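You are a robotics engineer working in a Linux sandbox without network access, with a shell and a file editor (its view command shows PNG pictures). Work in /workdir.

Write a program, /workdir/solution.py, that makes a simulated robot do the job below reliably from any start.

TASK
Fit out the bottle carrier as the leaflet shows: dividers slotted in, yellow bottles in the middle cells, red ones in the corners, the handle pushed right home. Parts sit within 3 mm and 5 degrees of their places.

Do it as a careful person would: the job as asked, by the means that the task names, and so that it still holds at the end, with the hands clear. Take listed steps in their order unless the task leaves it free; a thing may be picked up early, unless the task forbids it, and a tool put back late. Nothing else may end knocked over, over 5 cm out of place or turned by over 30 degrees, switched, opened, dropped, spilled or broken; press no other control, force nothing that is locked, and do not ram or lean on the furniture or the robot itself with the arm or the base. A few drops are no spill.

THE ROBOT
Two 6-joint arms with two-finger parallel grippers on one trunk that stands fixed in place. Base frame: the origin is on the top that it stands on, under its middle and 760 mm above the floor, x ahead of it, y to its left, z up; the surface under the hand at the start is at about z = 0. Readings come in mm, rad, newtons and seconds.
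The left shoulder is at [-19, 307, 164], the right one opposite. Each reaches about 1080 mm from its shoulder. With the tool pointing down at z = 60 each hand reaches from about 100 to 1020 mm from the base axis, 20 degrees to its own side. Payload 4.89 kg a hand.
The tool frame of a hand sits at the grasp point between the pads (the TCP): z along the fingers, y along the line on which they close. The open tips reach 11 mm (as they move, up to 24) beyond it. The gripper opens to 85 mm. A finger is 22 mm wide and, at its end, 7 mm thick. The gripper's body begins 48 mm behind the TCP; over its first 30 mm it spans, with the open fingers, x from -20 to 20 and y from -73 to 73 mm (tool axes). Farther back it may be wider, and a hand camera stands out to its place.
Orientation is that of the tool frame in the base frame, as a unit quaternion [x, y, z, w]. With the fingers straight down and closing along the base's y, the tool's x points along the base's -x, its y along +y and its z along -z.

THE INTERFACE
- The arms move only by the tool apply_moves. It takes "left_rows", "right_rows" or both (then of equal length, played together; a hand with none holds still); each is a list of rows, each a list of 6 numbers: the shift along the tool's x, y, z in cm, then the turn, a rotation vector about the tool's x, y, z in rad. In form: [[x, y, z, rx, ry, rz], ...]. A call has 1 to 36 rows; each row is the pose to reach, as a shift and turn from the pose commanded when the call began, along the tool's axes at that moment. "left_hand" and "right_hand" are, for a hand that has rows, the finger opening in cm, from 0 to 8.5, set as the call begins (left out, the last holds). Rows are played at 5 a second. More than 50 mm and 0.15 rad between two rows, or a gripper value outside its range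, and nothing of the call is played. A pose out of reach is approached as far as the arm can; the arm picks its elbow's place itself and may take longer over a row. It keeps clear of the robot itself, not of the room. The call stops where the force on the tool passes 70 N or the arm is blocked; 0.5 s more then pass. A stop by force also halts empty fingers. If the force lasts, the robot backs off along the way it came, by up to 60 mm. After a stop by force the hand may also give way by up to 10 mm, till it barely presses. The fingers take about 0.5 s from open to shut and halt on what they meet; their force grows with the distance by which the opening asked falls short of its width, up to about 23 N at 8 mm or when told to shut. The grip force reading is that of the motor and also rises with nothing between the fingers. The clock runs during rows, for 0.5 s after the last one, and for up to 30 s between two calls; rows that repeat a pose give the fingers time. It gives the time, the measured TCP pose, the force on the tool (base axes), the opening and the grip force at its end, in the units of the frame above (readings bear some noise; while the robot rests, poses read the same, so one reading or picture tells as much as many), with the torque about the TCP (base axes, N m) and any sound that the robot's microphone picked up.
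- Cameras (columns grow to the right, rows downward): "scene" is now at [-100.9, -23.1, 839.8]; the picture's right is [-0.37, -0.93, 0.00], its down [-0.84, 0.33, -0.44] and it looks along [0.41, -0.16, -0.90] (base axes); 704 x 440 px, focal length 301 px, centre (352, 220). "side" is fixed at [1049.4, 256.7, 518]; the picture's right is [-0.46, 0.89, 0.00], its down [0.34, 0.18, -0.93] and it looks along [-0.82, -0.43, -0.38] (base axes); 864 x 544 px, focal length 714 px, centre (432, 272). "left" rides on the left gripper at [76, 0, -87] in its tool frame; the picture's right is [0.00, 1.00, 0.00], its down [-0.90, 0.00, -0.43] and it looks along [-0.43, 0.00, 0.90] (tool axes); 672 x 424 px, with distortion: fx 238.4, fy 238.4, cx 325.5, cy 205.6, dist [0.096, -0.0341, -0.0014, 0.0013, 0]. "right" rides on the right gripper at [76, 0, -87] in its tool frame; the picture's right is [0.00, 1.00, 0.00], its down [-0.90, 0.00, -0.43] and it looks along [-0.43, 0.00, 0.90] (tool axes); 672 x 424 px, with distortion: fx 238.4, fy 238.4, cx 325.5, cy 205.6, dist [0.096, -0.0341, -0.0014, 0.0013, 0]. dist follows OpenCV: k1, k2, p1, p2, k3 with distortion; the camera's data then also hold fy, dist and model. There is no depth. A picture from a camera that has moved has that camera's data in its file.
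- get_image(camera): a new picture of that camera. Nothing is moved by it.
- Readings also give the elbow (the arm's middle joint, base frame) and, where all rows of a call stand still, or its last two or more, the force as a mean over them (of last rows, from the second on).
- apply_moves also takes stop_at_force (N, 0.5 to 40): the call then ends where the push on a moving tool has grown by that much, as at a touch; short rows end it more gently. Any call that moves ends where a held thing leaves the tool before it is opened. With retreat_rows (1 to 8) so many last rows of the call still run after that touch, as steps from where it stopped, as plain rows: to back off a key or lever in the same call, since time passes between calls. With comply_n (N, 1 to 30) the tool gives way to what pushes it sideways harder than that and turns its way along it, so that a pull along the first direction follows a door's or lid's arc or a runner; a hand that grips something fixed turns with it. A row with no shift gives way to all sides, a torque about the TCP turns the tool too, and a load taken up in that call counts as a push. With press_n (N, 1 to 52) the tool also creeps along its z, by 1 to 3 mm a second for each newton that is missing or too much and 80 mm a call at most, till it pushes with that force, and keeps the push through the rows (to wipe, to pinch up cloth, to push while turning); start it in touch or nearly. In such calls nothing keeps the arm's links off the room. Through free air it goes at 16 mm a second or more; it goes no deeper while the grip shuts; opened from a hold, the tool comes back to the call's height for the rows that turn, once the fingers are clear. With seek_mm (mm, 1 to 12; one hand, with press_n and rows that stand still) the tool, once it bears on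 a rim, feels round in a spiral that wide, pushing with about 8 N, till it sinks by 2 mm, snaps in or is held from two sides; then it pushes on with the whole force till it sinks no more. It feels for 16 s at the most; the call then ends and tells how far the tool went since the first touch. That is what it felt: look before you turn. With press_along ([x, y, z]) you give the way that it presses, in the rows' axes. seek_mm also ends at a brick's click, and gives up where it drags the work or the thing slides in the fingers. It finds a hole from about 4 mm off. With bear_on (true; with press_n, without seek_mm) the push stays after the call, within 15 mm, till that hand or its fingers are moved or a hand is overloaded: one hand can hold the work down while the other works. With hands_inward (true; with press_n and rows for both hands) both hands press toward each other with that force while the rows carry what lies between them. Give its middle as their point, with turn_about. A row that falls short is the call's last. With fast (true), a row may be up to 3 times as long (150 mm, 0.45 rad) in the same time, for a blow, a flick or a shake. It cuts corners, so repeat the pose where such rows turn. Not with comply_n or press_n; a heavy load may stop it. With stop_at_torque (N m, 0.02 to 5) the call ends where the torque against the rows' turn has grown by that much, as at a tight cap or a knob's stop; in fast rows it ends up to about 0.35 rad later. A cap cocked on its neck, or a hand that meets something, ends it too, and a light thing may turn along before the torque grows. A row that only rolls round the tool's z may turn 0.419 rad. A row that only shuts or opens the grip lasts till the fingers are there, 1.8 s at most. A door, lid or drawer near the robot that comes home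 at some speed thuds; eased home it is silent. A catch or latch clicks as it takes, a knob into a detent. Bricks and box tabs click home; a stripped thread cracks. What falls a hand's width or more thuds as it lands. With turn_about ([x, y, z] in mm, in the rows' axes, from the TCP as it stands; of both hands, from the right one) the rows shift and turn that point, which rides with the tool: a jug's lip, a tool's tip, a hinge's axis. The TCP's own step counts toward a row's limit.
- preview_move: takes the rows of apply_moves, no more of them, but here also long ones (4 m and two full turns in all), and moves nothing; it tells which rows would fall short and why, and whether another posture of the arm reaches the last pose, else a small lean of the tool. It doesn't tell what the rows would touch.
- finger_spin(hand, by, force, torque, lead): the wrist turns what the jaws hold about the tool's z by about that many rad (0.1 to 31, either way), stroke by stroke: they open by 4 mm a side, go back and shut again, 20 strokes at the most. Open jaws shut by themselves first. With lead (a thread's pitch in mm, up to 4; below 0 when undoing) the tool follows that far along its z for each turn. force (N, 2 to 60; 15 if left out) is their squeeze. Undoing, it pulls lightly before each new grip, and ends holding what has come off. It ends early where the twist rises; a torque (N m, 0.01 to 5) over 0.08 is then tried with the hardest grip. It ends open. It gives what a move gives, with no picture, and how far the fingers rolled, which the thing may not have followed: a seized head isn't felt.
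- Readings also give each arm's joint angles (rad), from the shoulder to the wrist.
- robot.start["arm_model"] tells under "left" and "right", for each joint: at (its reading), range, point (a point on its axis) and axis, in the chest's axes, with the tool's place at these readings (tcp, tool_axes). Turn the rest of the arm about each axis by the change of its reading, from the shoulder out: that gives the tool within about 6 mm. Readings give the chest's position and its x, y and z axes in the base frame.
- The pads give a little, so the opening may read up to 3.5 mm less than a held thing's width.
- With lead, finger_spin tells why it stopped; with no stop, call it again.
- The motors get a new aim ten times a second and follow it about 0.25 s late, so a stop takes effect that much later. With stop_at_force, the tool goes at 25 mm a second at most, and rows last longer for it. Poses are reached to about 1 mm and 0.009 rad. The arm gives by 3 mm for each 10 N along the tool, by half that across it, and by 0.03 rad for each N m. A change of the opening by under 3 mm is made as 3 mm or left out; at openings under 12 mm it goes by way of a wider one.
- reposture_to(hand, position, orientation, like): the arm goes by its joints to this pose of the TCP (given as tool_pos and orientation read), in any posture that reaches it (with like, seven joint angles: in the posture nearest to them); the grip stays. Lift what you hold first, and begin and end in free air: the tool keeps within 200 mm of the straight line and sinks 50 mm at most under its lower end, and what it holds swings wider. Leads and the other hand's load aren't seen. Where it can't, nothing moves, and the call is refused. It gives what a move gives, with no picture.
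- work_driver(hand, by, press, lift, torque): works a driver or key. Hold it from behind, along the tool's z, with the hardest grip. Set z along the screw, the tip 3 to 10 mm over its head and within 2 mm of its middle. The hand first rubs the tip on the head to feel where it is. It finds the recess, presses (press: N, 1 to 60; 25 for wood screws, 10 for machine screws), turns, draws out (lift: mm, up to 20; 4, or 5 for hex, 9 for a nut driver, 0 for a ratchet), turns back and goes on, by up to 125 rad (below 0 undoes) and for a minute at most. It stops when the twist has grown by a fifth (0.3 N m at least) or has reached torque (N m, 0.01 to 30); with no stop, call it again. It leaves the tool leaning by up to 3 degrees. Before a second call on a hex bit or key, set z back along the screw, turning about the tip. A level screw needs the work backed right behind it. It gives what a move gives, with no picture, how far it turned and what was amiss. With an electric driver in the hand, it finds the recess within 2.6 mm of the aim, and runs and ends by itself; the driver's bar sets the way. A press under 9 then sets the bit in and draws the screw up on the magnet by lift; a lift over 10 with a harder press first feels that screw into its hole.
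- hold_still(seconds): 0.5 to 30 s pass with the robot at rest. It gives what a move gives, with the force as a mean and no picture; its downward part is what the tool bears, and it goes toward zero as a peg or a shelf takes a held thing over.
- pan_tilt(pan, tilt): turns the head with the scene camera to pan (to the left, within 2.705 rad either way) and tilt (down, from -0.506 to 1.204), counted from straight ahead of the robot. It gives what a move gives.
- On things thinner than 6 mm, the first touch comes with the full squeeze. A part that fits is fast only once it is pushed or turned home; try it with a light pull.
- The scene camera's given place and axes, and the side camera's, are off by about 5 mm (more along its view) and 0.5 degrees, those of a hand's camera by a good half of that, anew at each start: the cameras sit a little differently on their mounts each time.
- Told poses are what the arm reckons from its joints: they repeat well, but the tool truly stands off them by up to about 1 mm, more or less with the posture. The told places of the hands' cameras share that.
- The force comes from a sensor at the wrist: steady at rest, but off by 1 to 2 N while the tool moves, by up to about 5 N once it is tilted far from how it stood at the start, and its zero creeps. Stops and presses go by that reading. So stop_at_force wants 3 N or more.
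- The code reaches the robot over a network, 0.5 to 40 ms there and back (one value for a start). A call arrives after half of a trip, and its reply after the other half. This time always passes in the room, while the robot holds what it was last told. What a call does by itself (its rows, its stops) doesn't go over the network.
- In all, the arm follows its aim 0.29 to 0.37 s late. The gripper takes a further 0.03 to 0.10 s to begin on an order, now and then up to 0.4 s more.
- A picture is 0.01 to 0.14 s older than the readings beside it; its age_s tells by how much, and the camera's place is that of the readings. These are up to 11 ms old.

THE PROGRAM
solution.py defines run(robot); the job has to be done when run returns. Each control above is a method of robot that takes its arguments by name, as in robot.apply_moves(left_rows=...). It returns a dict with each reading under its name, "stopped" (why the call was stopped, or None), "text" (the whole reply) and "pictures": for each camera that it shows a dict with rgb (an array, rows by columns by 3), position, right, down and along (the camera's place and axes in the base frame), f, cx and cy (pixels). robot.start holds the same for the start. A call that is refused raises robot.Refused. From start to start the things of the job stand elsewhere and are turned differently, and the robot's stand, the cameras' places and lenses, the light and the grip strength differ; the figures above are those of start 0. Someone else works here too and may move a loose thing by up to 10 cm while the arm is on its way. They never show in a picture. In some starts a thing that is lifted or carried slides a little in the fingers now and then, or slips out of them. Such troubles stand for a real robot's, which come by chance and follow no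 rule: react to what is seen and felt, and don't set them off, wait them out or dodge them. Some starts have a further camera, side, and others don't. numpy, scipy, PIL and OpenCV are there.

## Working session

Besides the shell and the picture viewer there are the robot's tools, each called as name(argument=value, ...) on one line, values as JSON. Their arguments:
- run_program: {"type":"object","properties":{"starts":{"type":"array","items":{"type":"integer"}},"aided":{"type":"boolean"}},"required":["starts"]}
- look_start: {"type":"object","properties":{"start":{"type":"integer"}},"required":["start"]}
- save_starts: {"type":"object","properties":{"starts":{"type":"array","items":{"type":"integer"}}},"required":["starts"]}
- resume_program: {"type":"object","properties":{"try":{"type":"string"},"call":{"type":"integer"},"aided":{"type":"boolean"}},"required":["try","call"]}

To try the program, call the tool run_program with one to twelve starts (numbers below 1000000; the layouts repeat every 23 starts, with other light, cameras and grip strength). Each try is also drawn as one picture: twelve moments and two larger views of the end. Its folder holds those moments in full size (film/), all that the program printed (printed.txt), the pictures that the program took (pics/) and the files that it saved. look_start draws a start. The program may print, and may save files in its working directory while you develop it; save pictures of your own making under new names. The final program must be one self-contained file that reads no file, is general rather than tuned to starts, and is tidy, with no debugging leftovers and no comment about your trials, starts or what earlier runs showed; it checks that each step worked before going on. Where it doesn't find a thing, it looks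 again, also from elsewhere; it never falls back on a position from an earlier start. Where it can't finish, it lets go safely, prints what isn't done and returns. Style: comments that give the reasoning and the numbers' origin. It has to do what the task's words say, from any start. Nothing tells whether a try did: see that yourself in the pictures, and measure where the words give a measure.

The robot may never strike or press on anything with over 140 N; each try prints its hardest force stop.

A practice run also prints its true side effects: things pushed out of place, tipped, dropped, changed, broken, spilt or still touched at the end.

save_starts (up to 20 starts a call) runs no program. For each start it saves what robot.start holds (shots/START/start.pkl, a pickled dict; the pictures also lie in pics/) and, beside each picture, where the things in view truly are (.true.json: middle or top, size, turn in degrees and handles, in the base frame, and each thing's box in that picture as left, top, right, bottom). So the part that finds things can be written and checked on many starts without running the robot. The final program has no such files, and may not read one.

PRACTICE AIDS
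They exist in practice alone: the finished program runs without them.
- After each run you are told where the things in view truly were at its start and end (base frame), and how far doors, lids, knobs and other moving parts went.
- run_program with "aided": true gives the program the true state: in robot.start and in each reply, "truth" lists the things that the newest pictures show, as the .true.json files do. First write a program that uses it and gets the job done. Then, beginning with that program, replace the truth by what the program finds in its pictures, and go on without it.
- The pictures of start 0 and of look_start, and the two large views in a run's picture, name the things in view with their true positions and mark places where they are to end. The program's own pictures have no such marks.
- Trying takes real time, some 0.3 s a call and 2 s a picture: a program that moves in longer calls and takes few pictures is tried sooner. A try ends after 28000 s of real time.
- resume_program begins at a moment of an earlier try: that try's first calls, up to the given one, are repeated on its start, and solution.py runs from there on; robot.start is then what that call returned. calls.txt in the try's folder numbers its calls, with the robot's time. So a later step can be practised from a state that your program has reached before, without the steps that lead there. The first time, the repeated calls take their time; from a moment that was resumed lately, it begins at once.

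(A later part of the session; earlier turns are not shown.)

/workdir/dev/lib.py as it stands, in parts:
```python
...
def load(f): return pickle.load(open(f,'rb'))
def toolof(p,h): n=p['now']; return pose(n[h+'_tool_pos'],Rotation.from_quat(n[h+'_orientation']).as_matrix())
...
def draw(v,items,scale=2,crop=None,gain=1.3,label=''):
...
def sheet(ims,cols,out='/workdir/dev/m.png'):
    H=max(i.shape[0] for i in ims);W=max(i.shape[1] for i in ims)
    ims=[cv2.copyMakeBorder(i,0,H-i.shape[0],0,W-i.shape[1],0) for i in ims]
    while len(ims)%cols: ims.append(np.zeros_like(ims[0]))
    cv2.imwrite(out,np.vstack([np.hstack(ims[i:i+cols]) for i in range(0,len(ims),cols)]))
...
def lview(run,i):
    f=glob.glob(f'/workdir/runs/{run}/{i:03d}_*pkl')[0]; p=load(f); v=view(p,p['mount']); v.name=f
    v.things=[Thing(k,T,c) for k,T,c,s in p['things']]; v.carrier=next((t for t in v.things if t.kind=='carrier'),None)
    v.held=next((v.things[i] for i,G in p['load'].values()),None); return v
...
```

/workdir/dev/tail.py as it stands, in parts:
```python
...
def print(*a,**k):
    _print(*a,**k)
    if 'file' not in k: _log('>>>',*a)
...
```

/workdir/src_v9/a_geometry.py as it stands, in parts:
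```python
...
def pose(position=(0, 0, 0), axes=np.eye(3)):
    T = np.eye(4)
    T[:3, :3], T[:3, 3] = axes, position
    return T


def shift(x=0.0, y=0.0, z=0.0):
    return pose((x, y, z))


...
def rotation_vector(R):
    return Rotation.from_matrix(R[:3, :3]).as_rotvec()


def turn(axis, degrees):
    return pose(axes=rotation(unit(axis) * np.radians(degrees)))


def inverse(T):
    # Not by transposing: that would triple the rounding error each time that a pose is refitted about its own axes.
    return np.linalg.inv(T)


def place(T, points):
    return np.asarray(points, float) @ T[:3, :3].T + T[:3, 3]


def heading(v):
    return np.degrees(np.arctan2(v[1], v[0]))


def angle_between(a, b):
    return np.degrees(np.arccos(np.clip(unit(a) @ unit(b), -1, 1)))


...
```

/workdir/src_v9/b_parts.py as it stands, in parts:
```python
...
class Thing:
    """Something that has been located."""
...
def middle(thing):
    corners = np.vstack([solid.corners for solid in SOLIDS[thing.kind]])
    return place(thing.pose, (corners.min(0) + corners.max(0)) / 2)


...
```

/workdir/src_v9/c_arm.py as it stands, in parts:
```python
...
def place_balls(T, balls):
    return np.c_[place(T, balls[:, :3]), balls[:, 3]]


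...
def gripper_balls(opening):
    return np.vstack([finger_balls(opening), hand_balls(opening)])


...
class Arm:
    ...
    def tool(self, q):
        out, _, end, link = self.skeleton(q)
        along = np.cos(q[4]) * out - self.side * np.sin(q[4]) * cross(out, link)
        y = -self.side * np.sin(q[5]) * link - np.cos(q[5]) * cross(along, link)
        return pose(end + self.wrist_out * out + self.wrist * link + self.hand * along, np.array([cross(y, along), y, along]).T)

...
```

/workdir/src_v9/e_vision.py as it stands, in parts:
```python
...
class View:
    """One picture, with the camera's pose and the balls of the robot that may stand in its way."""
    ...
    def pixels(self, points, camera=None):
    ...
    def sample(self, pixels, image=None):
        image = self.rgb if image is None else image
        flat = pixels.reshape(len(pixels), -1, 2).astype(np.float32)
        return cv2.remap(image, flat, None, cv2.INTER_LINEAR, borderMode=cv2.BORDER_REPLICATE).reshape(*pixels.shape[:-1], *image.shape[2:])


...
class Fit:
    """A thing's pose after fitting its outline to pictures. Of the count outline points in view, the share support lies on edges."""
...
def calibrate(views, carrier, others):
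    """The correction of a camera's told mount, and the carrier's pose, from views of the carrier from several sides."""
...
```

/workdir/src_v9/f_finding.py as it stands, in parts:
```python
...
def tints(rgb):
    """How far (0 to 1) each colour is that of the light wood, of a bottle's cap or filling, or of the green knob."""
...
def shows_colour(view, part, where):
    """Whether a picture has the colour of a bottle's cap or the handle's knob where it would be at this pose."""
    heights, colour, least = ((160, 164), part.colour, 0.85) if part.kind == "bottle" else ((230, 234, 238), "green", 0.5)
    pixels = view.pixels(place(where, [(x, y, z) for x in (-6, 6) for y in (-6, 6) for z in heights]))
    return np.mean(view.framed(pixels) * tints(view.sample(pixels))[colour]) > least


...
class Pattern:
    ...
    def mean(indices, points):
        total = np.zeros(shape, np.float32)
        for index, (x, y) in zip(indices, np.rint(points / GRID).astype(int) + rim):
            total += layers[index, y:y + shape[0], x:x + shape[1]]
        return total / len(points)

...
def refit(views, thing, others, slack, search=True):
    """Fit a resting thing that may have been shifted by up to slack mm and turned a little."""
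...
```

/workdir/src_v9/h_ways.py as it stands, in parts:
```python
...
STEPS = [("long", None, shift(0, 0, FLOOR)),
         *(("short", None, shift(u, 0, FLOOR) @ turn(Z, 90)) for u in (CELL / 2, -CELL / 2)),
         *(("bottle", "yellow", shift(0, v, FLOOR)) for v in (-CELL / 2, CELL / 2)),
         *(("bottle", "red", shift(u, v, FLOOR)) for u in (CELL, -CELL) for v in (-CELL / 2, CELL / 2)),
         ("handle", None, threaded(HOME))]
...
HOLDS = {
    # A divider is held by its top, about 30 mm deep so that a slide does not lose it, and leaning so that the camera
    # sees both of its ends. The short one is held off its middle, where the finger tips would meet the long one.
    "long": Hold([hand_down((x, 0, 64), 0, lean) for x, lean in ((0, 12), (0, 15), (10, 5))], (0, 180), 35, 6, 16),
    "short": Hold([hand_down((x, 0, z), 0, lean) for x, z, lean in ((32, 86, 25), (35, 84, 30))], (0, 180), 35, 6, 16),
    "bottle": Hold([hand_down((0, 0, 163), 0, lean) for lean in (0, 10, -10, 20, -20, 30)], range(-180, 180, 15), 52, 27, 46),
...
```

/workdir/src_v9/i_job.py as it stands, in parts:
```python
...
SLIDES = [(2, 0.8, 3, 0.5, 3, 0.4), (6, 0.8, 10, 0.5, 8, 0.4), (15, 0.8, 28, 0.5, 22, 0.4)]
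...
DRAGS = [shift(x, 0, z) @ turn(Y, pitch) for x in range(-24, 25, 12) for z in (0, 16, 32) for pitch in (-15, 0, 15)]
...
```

View /workdir/runs/050_start420/film.png

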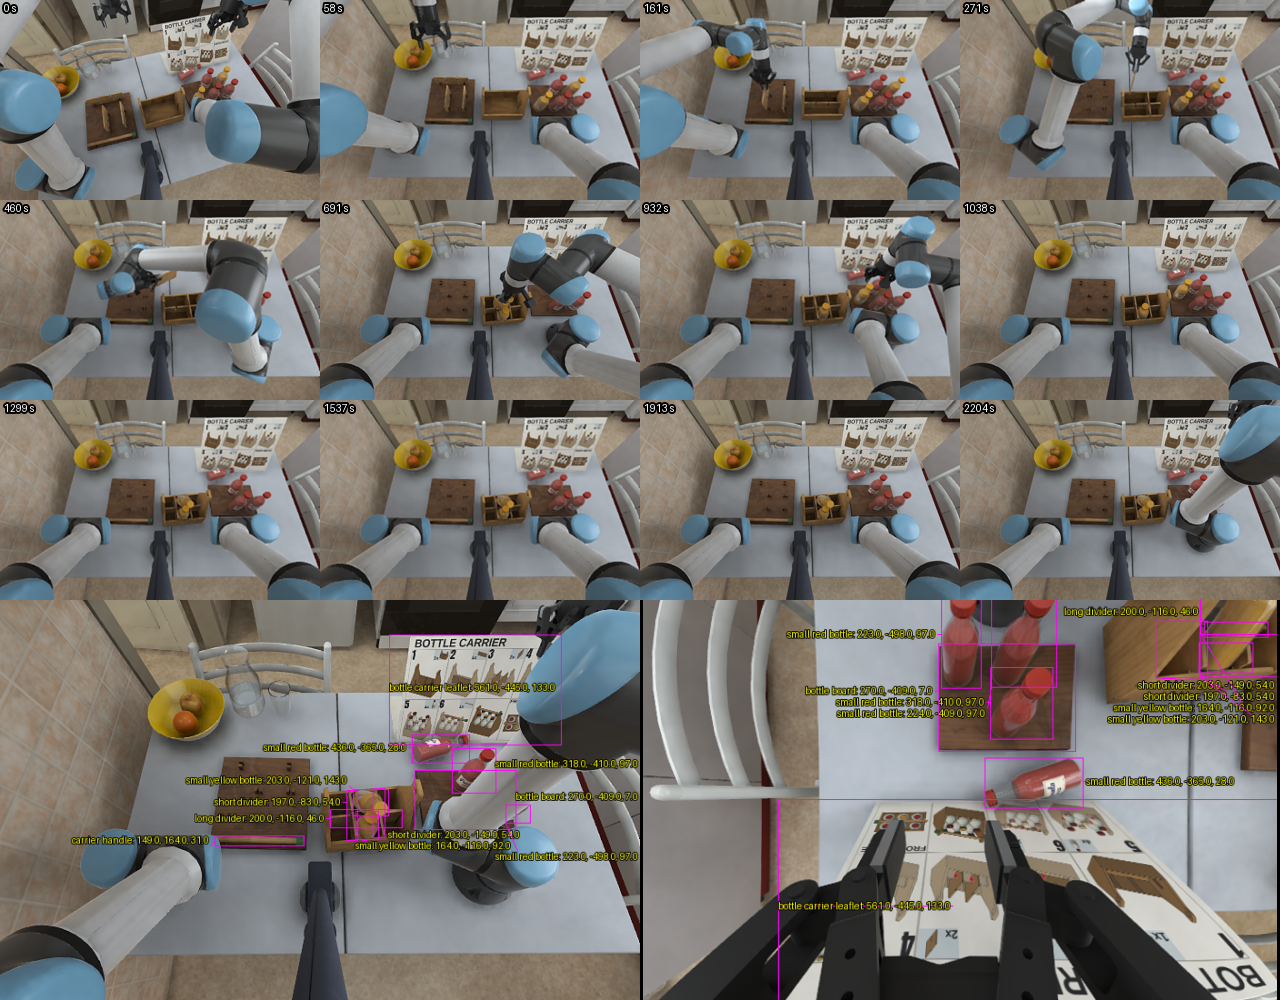

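```bash
cd /workdir; cat dev/v4.py; ls runs/050_start420/pics | grep png | tr '\n' ' ' | cut -c1-2500; echo; sed -n 40,260p runs/050_start420/calls.txt | awk '{printf "%s:%s:%s ", $1,$2,substr($4,1,1)}'; echo; head -c 600 runs/050_start420/printed.txt
```

```text
import cv2,sys,numpy as np,glob,json
run=sys.argv[1]; ims=[]
for i in sys.argv[2:]:
    f=glob.glob(f'/workdir/runs/{run}/pics/{int(i):03d}_*.png')[0]; im=cv2.imread(f); im=cv2.resize(im,(672,424))
    j=json.load(open(f[:-3]+'json')); print(i,np.round(j['position'],1))
    im=np.clip(im*1.4,0,255).astype(np.uint8); cv2.putText(im,i,(8,22),0,.7,(0,255,255),2); ims.append(im)
while len(ims)%3: ims.append(ims[0]*0)
cv2.imwrite('m.png',np.vstack([np.hstack(ims[k:k+3]) for k in range(0,len(ims),3)]))
000_left.png 000_right.png 000_scene.png 000_side.png 007_scene.png 009_right.png 012_right.png 015_right.png 017_right.png 020_right.png 024_left.png 026_left.png 029_left.png 031_left.png 034_left.png 037_left.png 040_left.png 047_left.png 050_left.png 052_left.png 055_left.png 066_left.png 069_left.png 076_left.png 078_left.png 081_left.png 083_left.png 086_left.png 090_left.png 101_left.png 103_left.png 110_left.png 112_left.png 115_left.png 119_left.png 122_left.png 125_left.png 131_left.png 139_scene.png 141_right.png 143_right.png 146_left.png 148_left.png 151_left.png 153_left.png 162_left.png 164_left.png 172_right.png 175_right.png 182_right.png 184_right.png 191_left.png 194_left.png 199_left.png 201_left.png 203_left.png 206_left.png 209_left.png 212_left.png 215_left.png 226_right.png 228_right.png 234_right.png 236_right.png 238_right.png 243_right.png 245_right.png 247_right.png 252_scene.png 254_right.png 256_right.png 259_left.png 261_left.png 265_right.png 267_right.png 272_right.png 274_right.png 276_right.png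 277_scene.png 280_right.png 281_scene.png 284_right.png 287_right.png 290_right.png 293_right.png 296_right.png 299_right.png 304_right.png 306_right.png 312_scene.png 314_right.png 316_right.png 319_left.png 321_left.png 325_right.png 327_right.png 332_right.png 334_right.png 336_right.png 339_right.png 342_right.png 346_right.png 349_right.png 352_right.png 355_right.png 358_right.png 362_right.png 364_right.png 373_scene.png 375_right.png 377_right.png 380_left.png 382_left.png 385_right.png 388_right.png 393_right.png 395_right.png 397_right.png 398_scene.png 401_right.png 402_scene.png 405_right.png 408_right.png 410_right.png 413_right.png 416_right.png 419_right.png 422_right.png 425_right.png 428_right.png 431_right.png 436_right.png 438_right.png 446_scene.png 448_right.png 450_right.png 453_left.png 455_left.png 458_right.png 460_right.png 466_right.png 468_right.png 470_right.png 473_right.png 476_right.png 479_right.png 482_right.png 486_right.png 488_right.png 490_right.png 494_scene.png 496_right.png 498_right.png 501_left.png 503_left.png 505_left.png 507_left.png 509_left.png 511_left.png 515_right.png 517_right.png 519_right.png 521_right.png 522_left.png 525_left.png 527_left.png 528_left.png 530_left.png 532_left.png 537_scene.png 539_right.png 541_right.png 544_left.png 546_left.png 548_left.png 550_left.png 552_left.png 554_left.png 558_right.png 560_right.png 562_right.png 564_right.png 565_left.png 568_left.p

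40:117.2:g 41:119.8:a 42:119.9:g 43:124.1:a 44:125.8:a 45:127.5:a 46:130.4:a 47:132.8:a 48:140.4:a 49:143.1:a 50:146.8:a 51:146.8:g 52:153.1:a 53:153.2:g 54:157.2:a 55:159.1:a 56:161.4:a 57:181.4:a 58:181.5:g 59:189.2:a 60:189.3:g 61:192.2:a 62:192.2:g 63:194.5:a 64:194.5:g 65:196.3:a 66:198.4:a 67:198.4:g 68:200.2:a 69:202.6:a 70:202.6:g 71:206.9:a 72:208.7:a 73:210.3:a 74:213.2:a 75:216.4:a 76:223.3:a 77:225.8:a 78:229.4:a 79:229.4:g 80:235.8:a 81:235.8:g 82:239.8:a 83:241.7:a 84:244.0:a 85:257.0:a 86:257.1:g 87:263.7:a 88:263.7:g 89:266.1:a 90:267.9:a 91:267.9:g 92:270.8:a 93:273.2:a 94:273.3:g 95:275.0:a 96:277.2:a 97:277.3:g 98:279.1:a 99:281.4:a 100:281.5:g 101:284.8:a 102:287.6:a 103:307.4:a 104:307.4:g 105:309.5:a 106:310.9:a 107:313.4:a 108:315.5:a 109:317.6:a 110:322.3:a 111:323.4:p 112:323.4:g 113:327.2:a 114:327.3:g 115:329.2:a 116:329.2:g 117:332.9:a 118:336.7:a 119:336.7:g 120:338.6:a 121:338.6:g 122:357.8:a 123:357.9:g 124:365.8:a 125:365.8:g 126:369.6:a 127:371.2:a 128:372.9:a 129:374.8:a 130:382.6:a 131:390.9:a 132:395.6:a 133:395.6:g 134:401.7:a 135:401.7:g 136:406.2:a 137:407.9:a 138:410.4:a 139:413.1:a 140:420.9:a 141:425.5:a 142:425.5:g 143:431.1:a 144:431.1:g 145:435.0:a 146:436.7:a 147:439.2:a 148:447.8:a 149:459.9:a 150:460.0:g 151:463.1:a 152:463.1:g 153:465.9:a 154:467.5:a 155:470.0:a 156:472.7:a 157:477.8:a 158:482.1:a 159:482.1:g 160:489.0:a 161:489.0:g 162:492.9:a 163:494.8:a 164:497.3:a 165:501.5:a 166:501.5:g 167:509.4:a 168:509.4:g 169:512.3:a 170:512.3:g 171:514.7:a 172:514.8:g 173:516.6:a 174:518.7:a 175:518.7:g 176:520.5:a 177:522.6:a 178:522.6:g 179:524.4:a 180:526.8:a 181:526.8:g 182:531.1:a 183:532.7:a 184:534.4:a 185:537.3:a 186:540.4:a 187:547.3:a 188:549.8:a 189:556.5:a 190:560.8:a 191:560.9:g 192:564.2:a 193:564.2:g 194:568.3:a 195:570.2:a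 196:572.5:a 197:581.1:a 198:581.2:g 199:589.0:a 200:589.0:g 201:592.6:a 202:592.6:g 203:596.6:a 204:598.0:a 205:599.7:a 206:601.8:a 207:601.8:g 208:606.7:a 209:606.7:g 210:610.8:a 211:610.8:g 212:612.9:a 213:617.4:a 214:618.4:p 215:618.5:g 216:622.3:a 217:622.3:g 218:624.2:a 219:624.3:g 220:628.0:a 221:631.7:a 222:631.8:g 223:633.7:a 224:633.7:g 225:657.1:a 226:660.9:a 227:660.9:g 228:664.1:a 229:664.1:g 230:668.1:a 231:669.8:a 232:672.1:a 233:678.8:a 234:678.8:g 235:686.6:a 236:686.7:g 237:689.7:a 238:689.7:g 239:690.7:g 240:692.4:a 241:694.6:a 242:694.6:g 243:695.5:g 244:697.3:a 245:699.2:a 246:699.3:g 247:701.1:a 248:703.3:a 249:703.4:g 250:705.5:a 251:707.8:a 252:707.8:g 253:709.6:a 254:711.9:a 255:712.0:g 256:713.8:a 257:715.8:a 258:715.9:g 259:717.7:a 260:720.0:a 
The short divider: the carrier has been moved. Looking again.
The yellow bottle: it is not in its place. Looking again.
The yellow bottle: it did not go into its opening. Looking again.
The yellow bottle: it did not go into its opening. Looking again.
The yellow bottle: it did not go into its opening. Looking again.
The yellow bottle: it is not in its place. Looking again.
The yellow bottle: it was not found. Looking again.
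The yellow bottle: it was not found. Looking again.
The yellow bottle: it was not found. Looking again.
The yellow bottle: it was not found. Looking again.
The yellow bottl
```

```bash
cd /workdir/dev; python v4.py 050_start420 103 110 112 115 119 122 125 131 139; cp m.png m2.png; python v4.py 050_start420 234 236 238 243 245 247 252 272 274
```

```text
103 [261.7  83.4 267.4]
110 [388.9 -83.8 290.5]
112 [365.5 -91.6 298.3]
115 [402.1 -93.8 278.1]
119 [395.7 -88.1 279.4]
122 [390.5 -88.  278.9]
125 [385.3 -79.3 279. ]
131 [315.   81.1 249.3]
139 [-9.910e+01 -1.000e-01  8.377e+02]
234 [ 331.1 -122.2  390. ]
236 [ 180.4 -135.2  389.2]
238 [ 180.9 -135.9  341.1]
243 [ 181.3 -136.8  380.8]
245 [ 144.2 -135.7  397.8]
247 [ 212.6 -225.7  397.8]
252 [-9.910e+01 -1.000e-01  8.377e+02]
272 [ 259.6 -147.7  360.5]
274 [ 108.1 -160.2  363. ]
```

View /workdir/dev/m2.png

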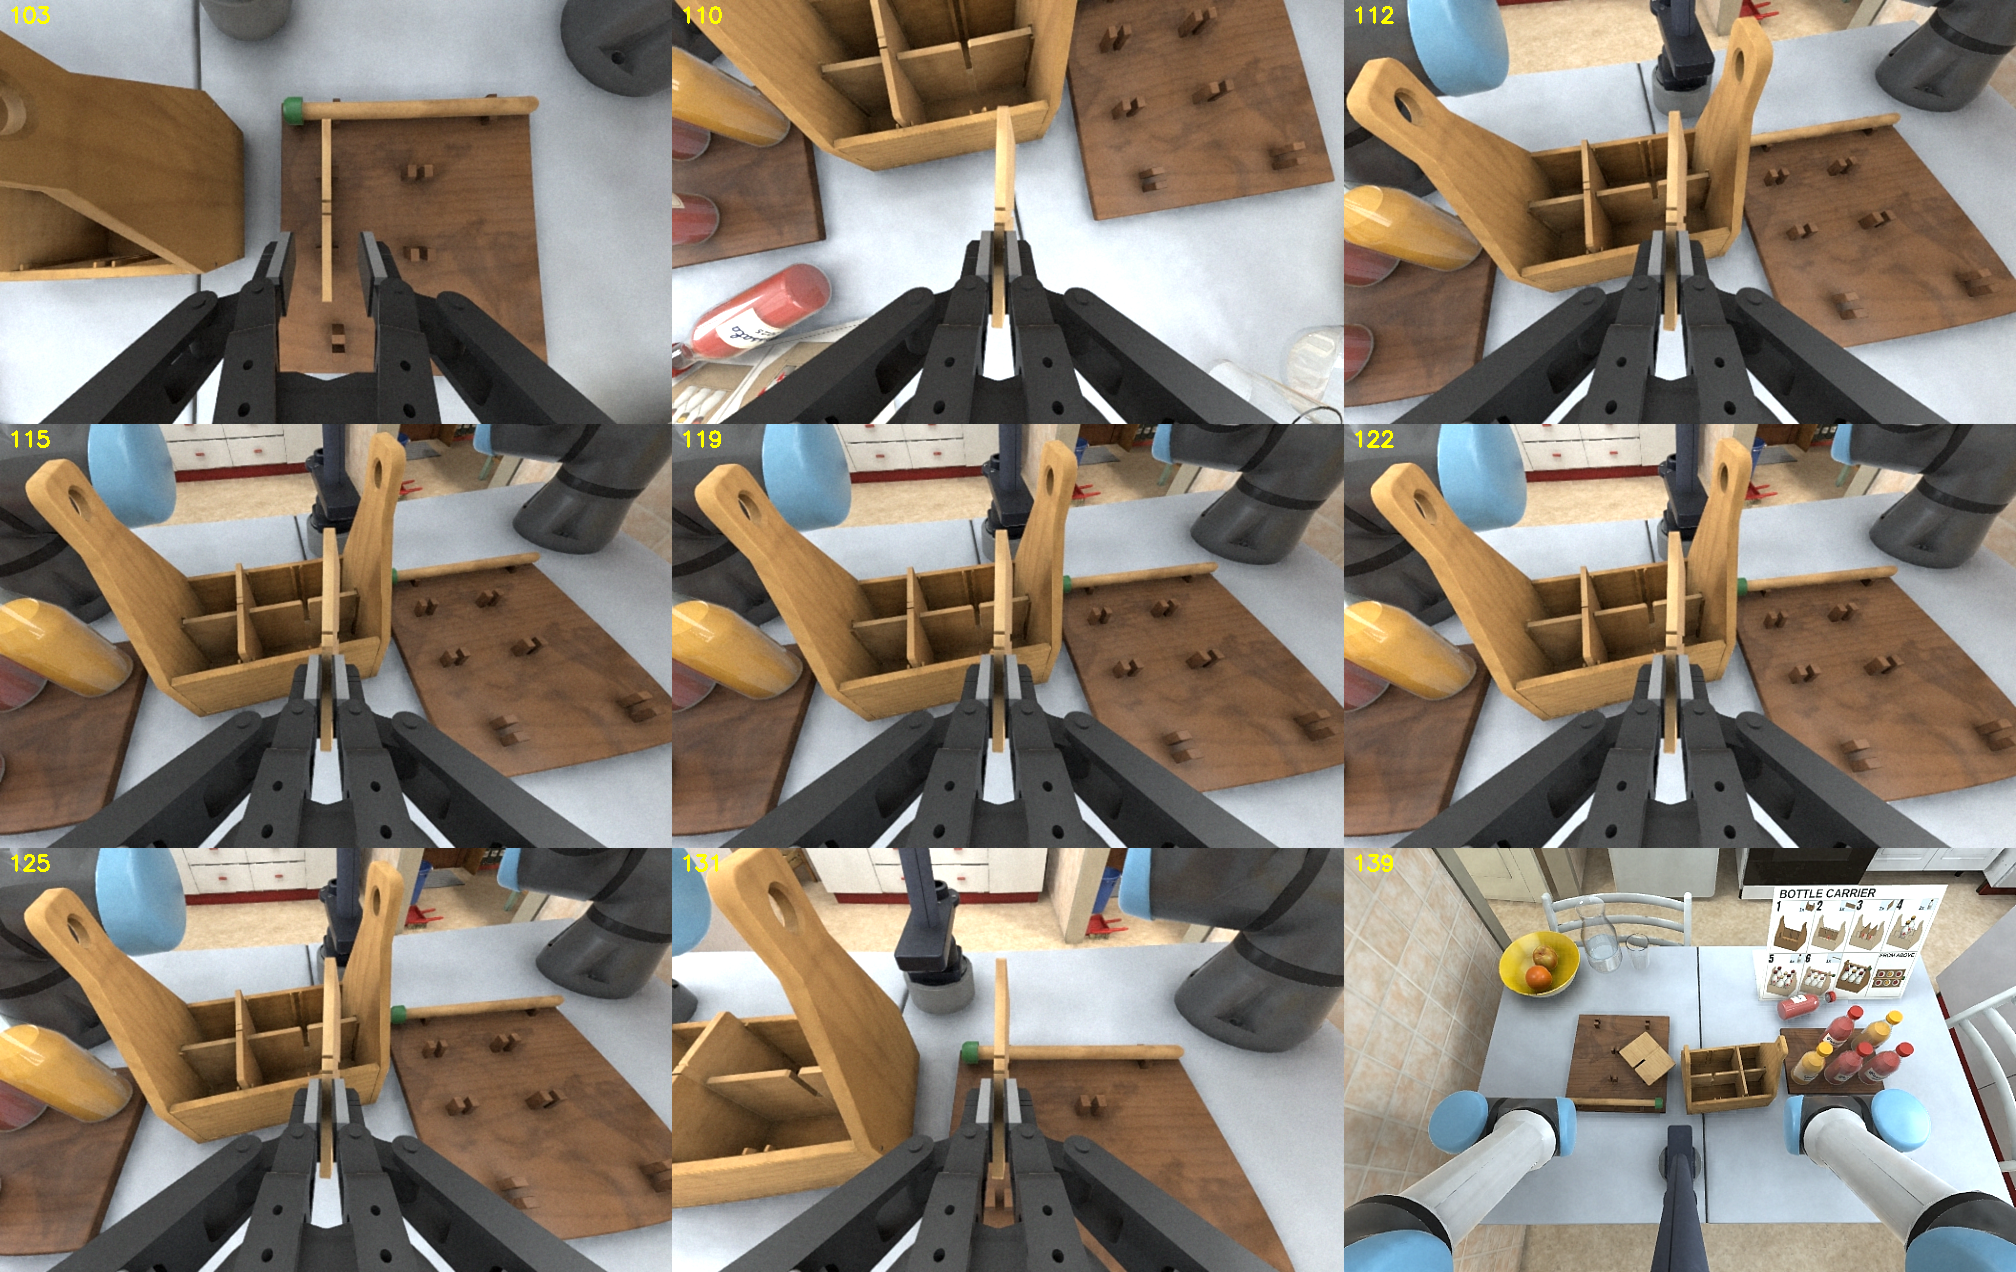

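View /workdir/dev/m.png

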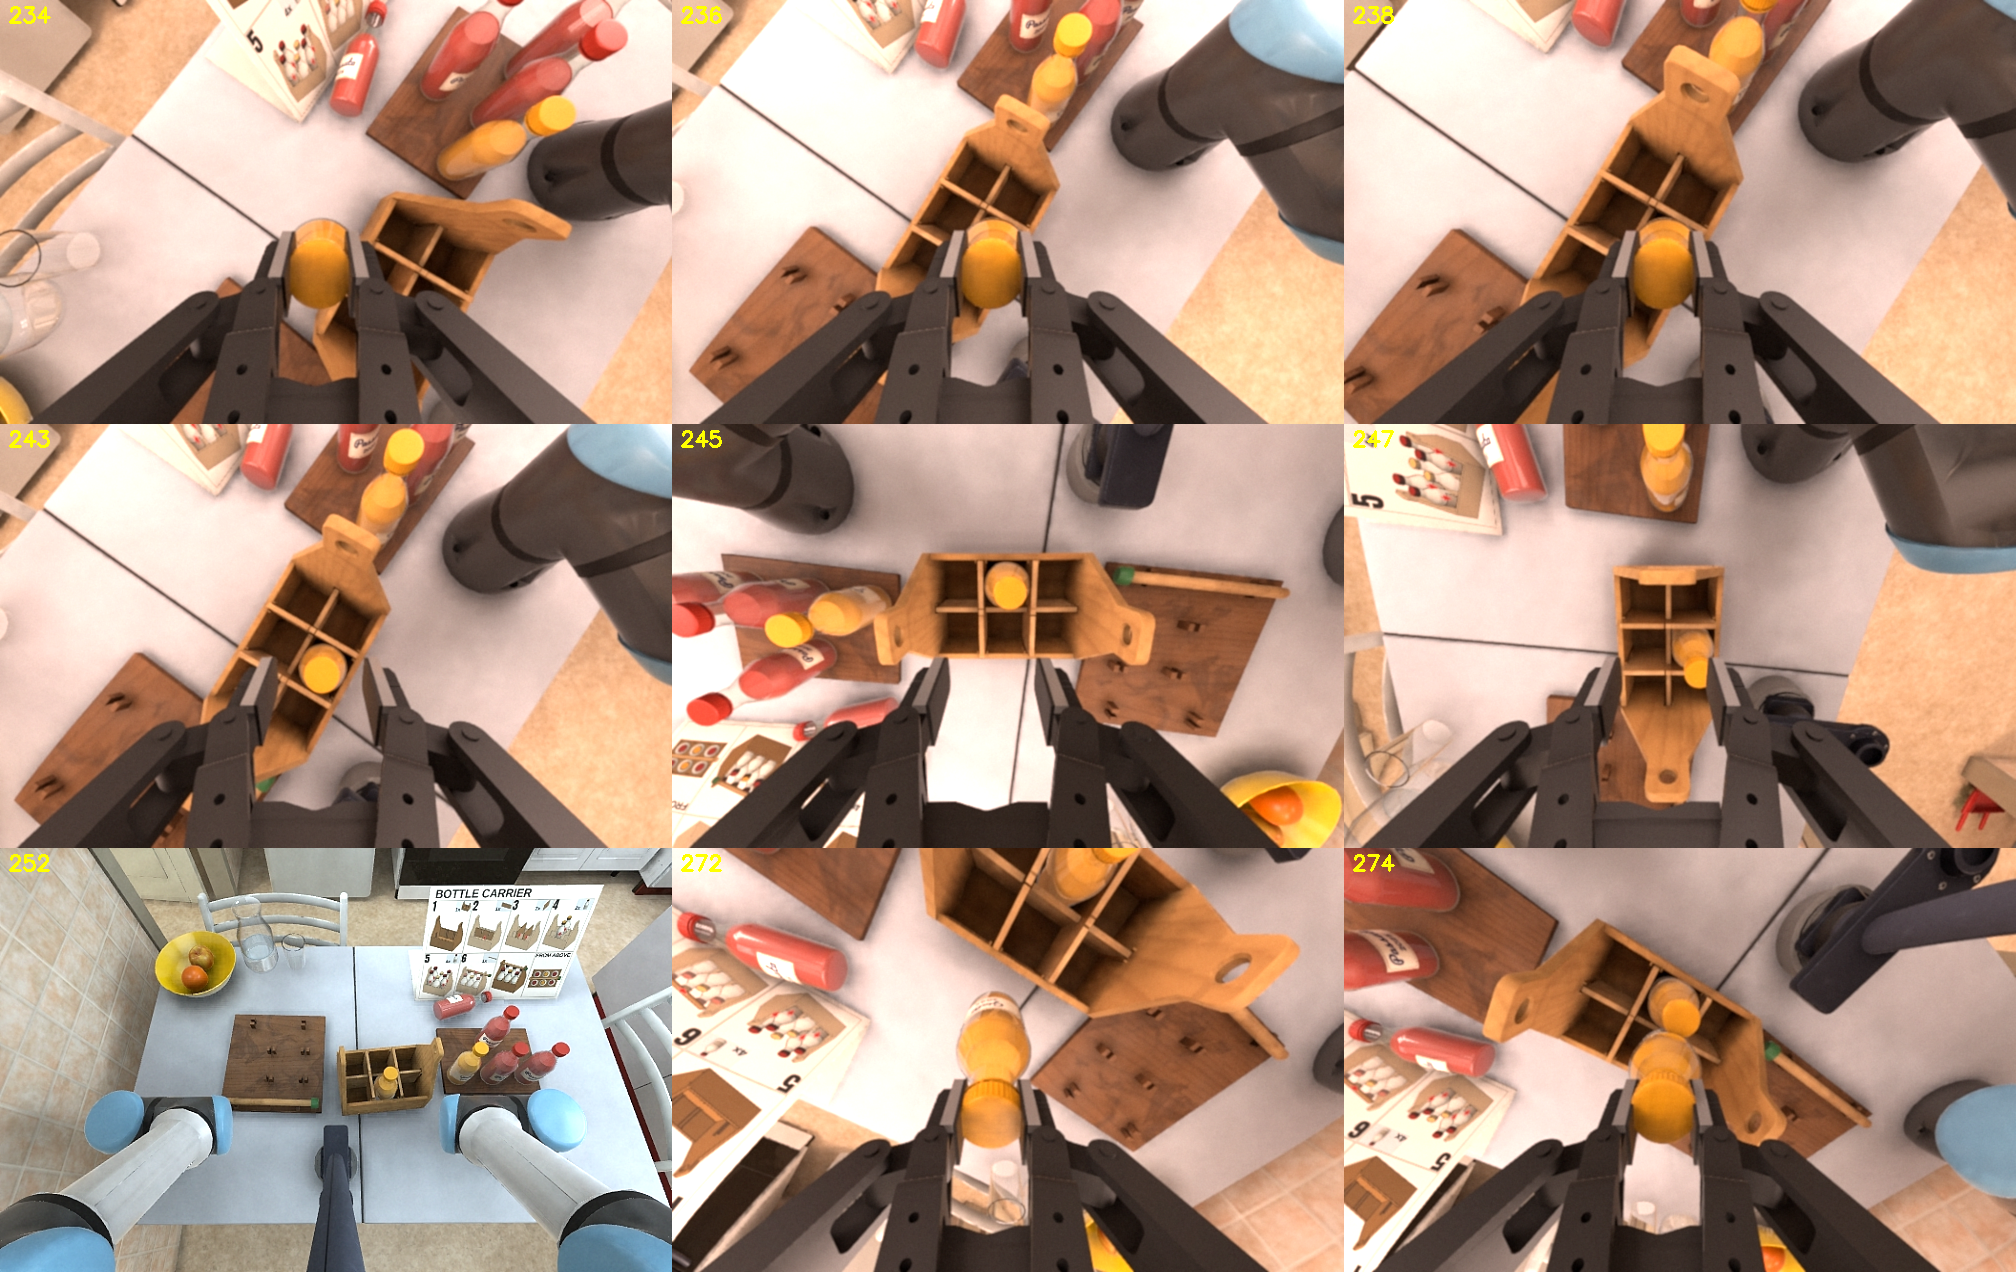

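```bash
cd /workdir/dev; cat lib.py | head -60; cat > t_420.py <<'E'
from lib import *
import json
RUN='050_start420'
def pic(k):
    f=glob.glob(f'/workdir/runs/{RUN}/pics/{k:03d}_*.png')[0]; j=json.load(open(f[:-3]+'json'))
    return dict(j,rgb=cv2.imread(f)[:,:,::-1].copy()),f.split('_')[-1][:-4]
ref=lview('047_start229',14); CAM=inverse(toolof(ref.p,'left'))@ref.told
print(CAM.round(2))
def view(k,mount=np.eye(4),w=85):
    p,c=pic(k); v=View(p,mount,np.zeros((0,4))); v.tool=v.told@inverse(CAM)
    b=place_balls(v.tool,gripper_balls(w)); v.blockers=b[np.linalg.norm(b[:,:3]-v.told[:3,3],axis=1)>b[:,3]+30]; return v
car=Thing('carrier',pose((225,-117,0))@turn(Z,-90)); fix=Thing('fixtures',np.eye(4))
M={}
for h,ks in (('right',(9,12,15)),('left',(24,26,29))):
    r=calibrate([view(k) for k in ks],car,[fix,car]); M[h]=r[0]; print(h,r[0][:3,3].round(1),np.degrees(rotation_vector(r[0])).round(2),r[1][:3,3].round(1))
pickle.dump(M,open('m420.pkl','wb'))
if __name__=='__main__':
  for k in (76,78,110,112,115,119):
    v=view(k,M['left'],6); print(k,v.tool[:3,3].round(1),'lean',angle_between(v.tool[:3,2],-Z).round(1))
E
python t_420.py
```

```text
import glob,pickle,sys,os,time
sys.path.insert(0,'/workdir/dev')
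for _f in sorted(glob.glob('/workdir/src/[a-z]_*.py')): exec(compile(open(_f).read(),_f,'exec'))
_d=pickle.load(open('/workdir/shots/12/start.pkl','rb'))
ARMS={h:Arm(h,_d['arm_model'][h],np.array(_d['chest position'])) for h in HANDS}
def load(f): return pickle.load(open(f,'rb'))
def toolof(p,h): n=p['now']; return pose(n[h+'_tool_pos'],Rotation.from_quat(n[h+'_orientation']).as_matrix())
def blockers(p):
    n=p['now']; cam=np.array(p['position'])
    b=np.vstack([x for h in HANDS for x in (*ARMS[h].links(np.delete(n[h+'_joint angles'],2)),place_balls(toolof(p,h),gripper_balls(n[h+'_width'])))])
    return b[np.linalg.norm(b[:,:3]-cam,axis=1)>b[:,3]+30]
def view(f,corr=np.eye(4)):
    p=load(f) if isinstance(f,str) else f; v=View(p,corr,blockers(p)); v.p=p; v.name=f if isinstance(f,str) else ''; return v
NAMES={'long':'long divider','short':'short divider','handle':'carrier handle','carrier':'bottle carrier'}
def true_pose(kind,t):
    c=np.array(t['centre'])
    if kind=='carrier': return pose((*c[:2],0))@turn(Z,t['yaw'])
    if kind in('long','short'): return pose(c)@turn(Z,t['yaw'])@shift(0,0,-t['size'][2]/2)
    if kind=='bottle': return pose((*c[:2],t['foot_top_z'][0]))
    return pose(c)@turn(Z,t['yaw']+90)@shift(-121)@turn(Y,90)
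def true_things(truth):
    out=[]
    for t in truth:
        kind=next((k for k,v in NAMES.items() if v==t['name']),'bottle' if 'small' in t['name'] else None)
        if kind: th=Thing(kind,true_pose(kind,t),t['name'].split()[1] if kind=='bottle' else None); th.t=t; out.append(th)
    return out
def draw(v,items,scale=2,crop=None,gain=1.3,label=''):
    im=np.clip(cv2.resize(v.p['rgb'][:,:,::-1],None,fx=scale,fy=scale,interpolation=cv2.INTER_CUBIC)*float(gain),0,255).astype(np.uint8)
    for th,others in items:
        e=Edges(v,th,others)
        if not len(e.at): continue
        o,w=e.nearest(1.2)
        for a,oo,ww in zip(e.at,o,w):
            c=(0,255,0) if abs(oo)<.8 and ww>.4 else (0,0,255) if ww>.4 else (255,128,0)
            cv2.circle(im,tuple(np.rint(((a+.5)*scale-.5)*16).astype(int)),16,c,-1,cv2.LINE_AA,4)
    if crop: im=im[int(crop[1]*scale):int(crop[3]*scale),int(crop[0]*scale):int(crop[2]*scale)].copy()
    cv2.putText(im,label or os.path.basename(v.name),(8,22),0,.6,(0,255,255),2); return im
def sheet(ims,cols,out='/workdir/dev/m.png'):
    H=max(i.shape[0] for i in ims);W=max(i.shape[1] for i in ims)
    ims=[cv2.copyMakeBorder(i,0,H-i.shape[0],0,W-i.shape[1],0) for i in ims]
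    while len(ims)%cols: ims.append(np.zeros_like(ims[0]))
    cv2.imwrite(out,np.vstack([np.hstack(ims[i:i+cols]) for i in range(0,len(ims),cols)]))
np.set_printoptions(precision=2,suppress=True,linewidth=170)
@lru_cache(None)
def cal(run):
    out={}
    for h,tag in(('right','r'),('left','l')):
        V=[view(f) for f in sorted(glob.glob(f'/workdir/runs/{run}/*cal{tag}.pkl'))]
        oth=[t for t in true_things(V[0].p['truth']) if t.kind!='carrier']
        y={'0':-117,'2':-117,'7':-117,'8':-17}[run.split('start')[1]]
        out[h],out['C']=calibrate(V,Thing('carrier',pose((228,y-4,0))@turn(Z,-88)),oth)
    out['scene']=np.eye(4); return out
def cview(run,i):
    f=glob.glob(f'/workdir/runs/{run}/{i:03d}_*pkl')[0] if isinstance(i,int) else i; p=load(f); v=view(p,cal(run)[p['camera']]); v.name=f; return v
def lview(run,i):
    f=glob.glob(f'/workdir/runs/{run}/{i:03d}_*pkl')[0]; p=load(f); v=view(p,p['mount']); v.name=f
    v.things=[Thing(k,T,c) for k,T,c,s in p['things']]; v.carrier=next((t for t in v.things if t.kind=='carrier'),None)
    v.held=next((v.things[i] for i,G in p['load'].values()),None); return v
def raw(v,scale=2,crop=None,gain=1.3): return draw(v,[],scale,crop,gain)
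[[  0.    -0.9   -0.43  76.8 ]
 [  1.     0.     0.     0.02]
 [  0.    -0.43   0.9  -87.31]
 [  0.     0.     0.     1.  ]]
right [ 2.4 -0.  -1. ] [-0.06  0.22  0.01] [ 225.2 -117.3    0. ]
left [-0.2 -0.6 -2.1] [ 0.09 -0.2  -0.06] [ 224.8 -116.3    0. ]
76 [ 410.1 -156.3  176.5] lean 29.6
78 [ 258.2 -155.9  177.2] lean 29.6
110 [411.7 -88.3 176.6] lean 29.8
112 [342.1 -87.2 184.5] lean 53.1
115 [362.4 -86.1 169.1] lean 61.7
119 [355.1 -80.8 170.7] lean 62.1
```

```bash
cd /workdir/dev; cat > t_420b.py <<'E'
from t_420 import *
car=Thing('carrier',pose((225,-116.5,0))@turn(Z,-90))
seated=[Thing(k,car.pose@s) for k,c,s in STEPS[:2]]
oth=[fix,car,*seated]
G=HOLDS['short'].grips[1]
ims=[]
for k in (76,110,112,115):
    v=view(k,M['left'],6); part=Thing('short',v.tool@inverse(G)); pads=v.tool@shift(0,0,8); v.p={'rgb':pic(k)[0]['rgb']}; v.name=str(k)
    fits=[Fit([v],part,oth,SLIDES[0],pads,search=False),Fit([v],part,oth,SLIDES[1],pads),Fit([v],part,oth,SLIDES[2],pads)]
    far=sorted([Fit([v],Thing('short',pads@T@inverse(pads)@part.pose),oth,SLIDES[1],pads) for T in DRAGS],key=lambda f:-f.support*f.count)
    out=[]
    for q in fits+far[:3]:
        d=inverse(pads)@q.pose@inverse(part.pose)@pads
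        out.append(f"s{q.support:.2f} n{q.count} d({d[0,3]:.0f},{d[1,3]:.1f},{d[2,3]:.0f},{np.degrees(rotation_vector(d))[1]:.0f})")
    print(k,*out,sep=' | ')
    if k in(76,110):
        for q in (fits[0],fits[2],far[0]): ims.append(draw(v,[(Thing('short',q.pose),oth)],4,(290,85,370,345),1.0))
sheet(ims,6)
E
python t_420b.py
```

```text
[[  0.    -0.9   -0.43  76.8 ]
 [  1.     0.     0.     0.02]
 [  0.    -0.43   0.9  -87.31]
 [  0.     0.     0.     1.  ]]
right [ 2.4 -0.  -1. ] [-0.06  0.22  0.01] [ 225.2 -117.3    0. ]
left [-0.2 -0.6 -2.1] [ 0.09 -0.2  -0.06] [ 224.8 -116.3    0. ]
76 | s0.91 n44 d(0,-0.2,-0,0) | s0.91 n44 d(0,-0.2,-0,0) | s0.91 n44 d(0,-0.2,-0,0) | s0.91 n44 d(0,-0.2,-0,0) | s0.81 n44 d(-2,-0.1,7,4) | s0.67 n44 d(-3,-0.1,12,7)
110 | s0.36 n44 d(0,0.1,0,-1) | s0.49 n44 d(-3,0.0,9,5) | s0.59 n44 d(-13,0.0,3,-20) | s0.83 n44 d(-19,0.0,22,4) | s0.83 n44 d(-19,0.0,22,4) | s0.68 n46 d(-21,0.0,28,8)
112 | s0.33 n44 d(0,0.0,0,0) | s0.64 n44 d(-5,0.0,-10,-6) | s0.45 n44 d(-12,0.1,4,-10) | s0.83 n46 d(-20,0.1,21,0) | s0.83 n46 d(-20,0.1,21,0) | s0.70 n46 d(-21,0.1,22,-5)
115 | s0.37 n44 d(-0,0.1,0,-1) | s0.51 n44 d(-3,0.1,10,5) | s0.64 n44 d(-8,0.1,13,-10) | s0.64 n46 d(-19,0.1,22,6) | s0.67 n44 d(-19,0.1,22,6) | s0.66 n44 d(-9,0.1,14,-10)
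```

View /workdir/dev/m.png

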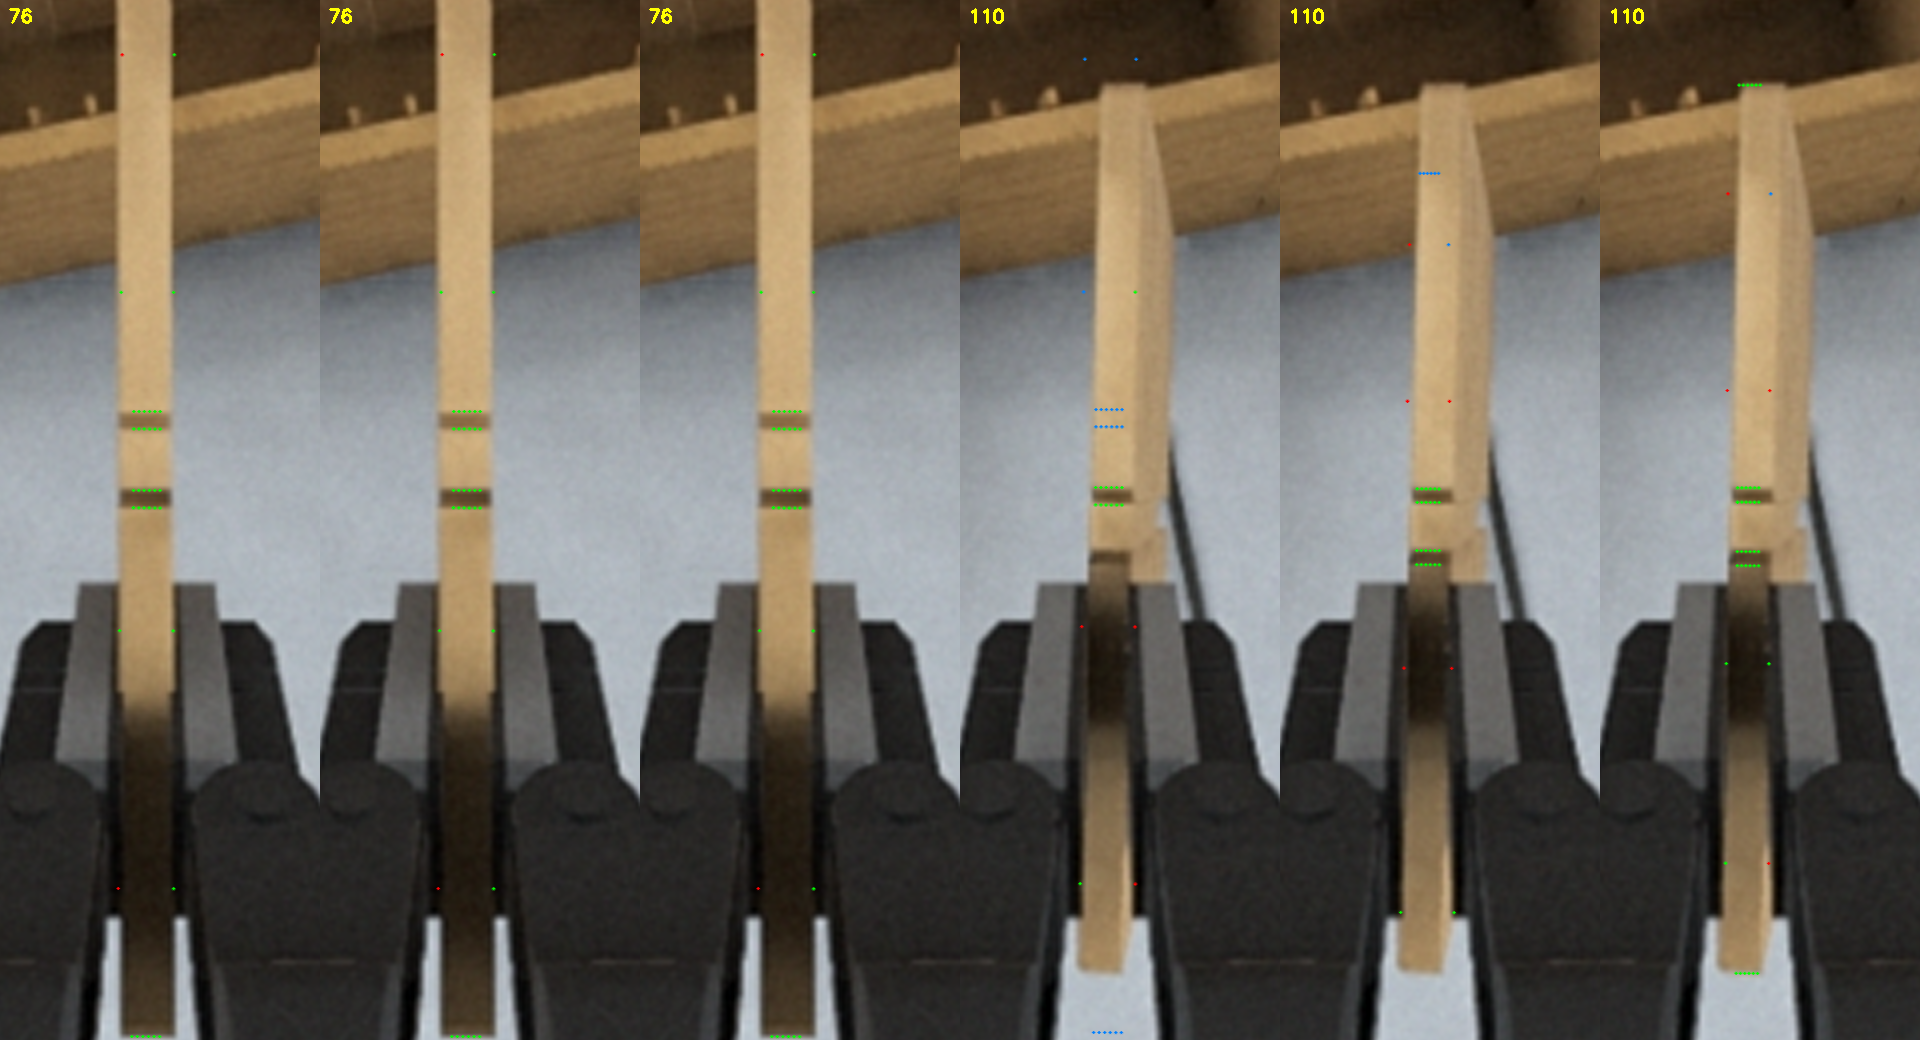

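```bash
cd /workdir/dev; cat > t_420c.py <<'E'
from t_420 import *
car=Thing('carrier',pose((200,-116,0))@turn(Z,-85))
ims=[]
for k in (243,245,247):
    v=view(k,M['right'],46); v.p={'rgb':pic(k)[0]['rgb']}; v.name=str(k)
    f=refit([v],car,[fix],8); car.pose=f.pose; print(k,'carrier',round(f.support,2),f.count,car.pose[:3,3].round(1),heading(car.pose[:3,0]).round(1))
    oth=[fix,car,*[Thing(k_,car.pose@s) for k_,c,s in STEPS[:3]]]
    part=Thing('bottle',car.pose@STEPS[3][2],'yellow')
    fit=Fit([v],part,oth,(5,5,5,0,0,0),pose(middle(part)))
    px=v.pixels(place(fit.pose,[(x,y,z) for x in (-6,6) for y in (-6,6) for z in (160,164)]))
    print('   ',round(fit.support,2),fit.count,fit.numbers,shows_colour(v,part,fit.pose),v.sample(px).mean(0),tints(v.sample(px))['yellow'].round(2))
    c=v.pixels(place(fit.pose,[(0,0,140)]))[0].astype(int)
    ims.append(draw(v,[(Thing('bottle',fit.pose),oth)],5,(c[0]-60,c[1]-60,c[0]+60,c[1]+60),1.0))
sheet(ims,3)
E
python t_420c.py | tail -6
```

```text
243 carrier 0.7 389 [ 202.  -114.9   -0.1] -84.8
    0.73 118 [ 0.31 -0.31  0.71] False [220.04 136.17  34.96] [0.83 0.82 0.81 0.82 0.82 0.81 0.79 0.79]
245 carrier 0.68 454 [ 202.  -114.9   -0. ] -84.8
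    0.76 113 [ 0.27 -0.53  0.33] False [219.01 134.69  33.67] [0.8  0.8  0.8  0.81 0.79 0.78 0.81 0.8 ]
247 carrier 0.68 424 [ 202.1 -114.4   -0.3] -84.8
    0.67 117 [ 0.08 -0.22 -0.59] False [199.35 123.14  31.11] [0.79 0.71 0.84 0.84 0.84 0.8  0.83 0.83]
```

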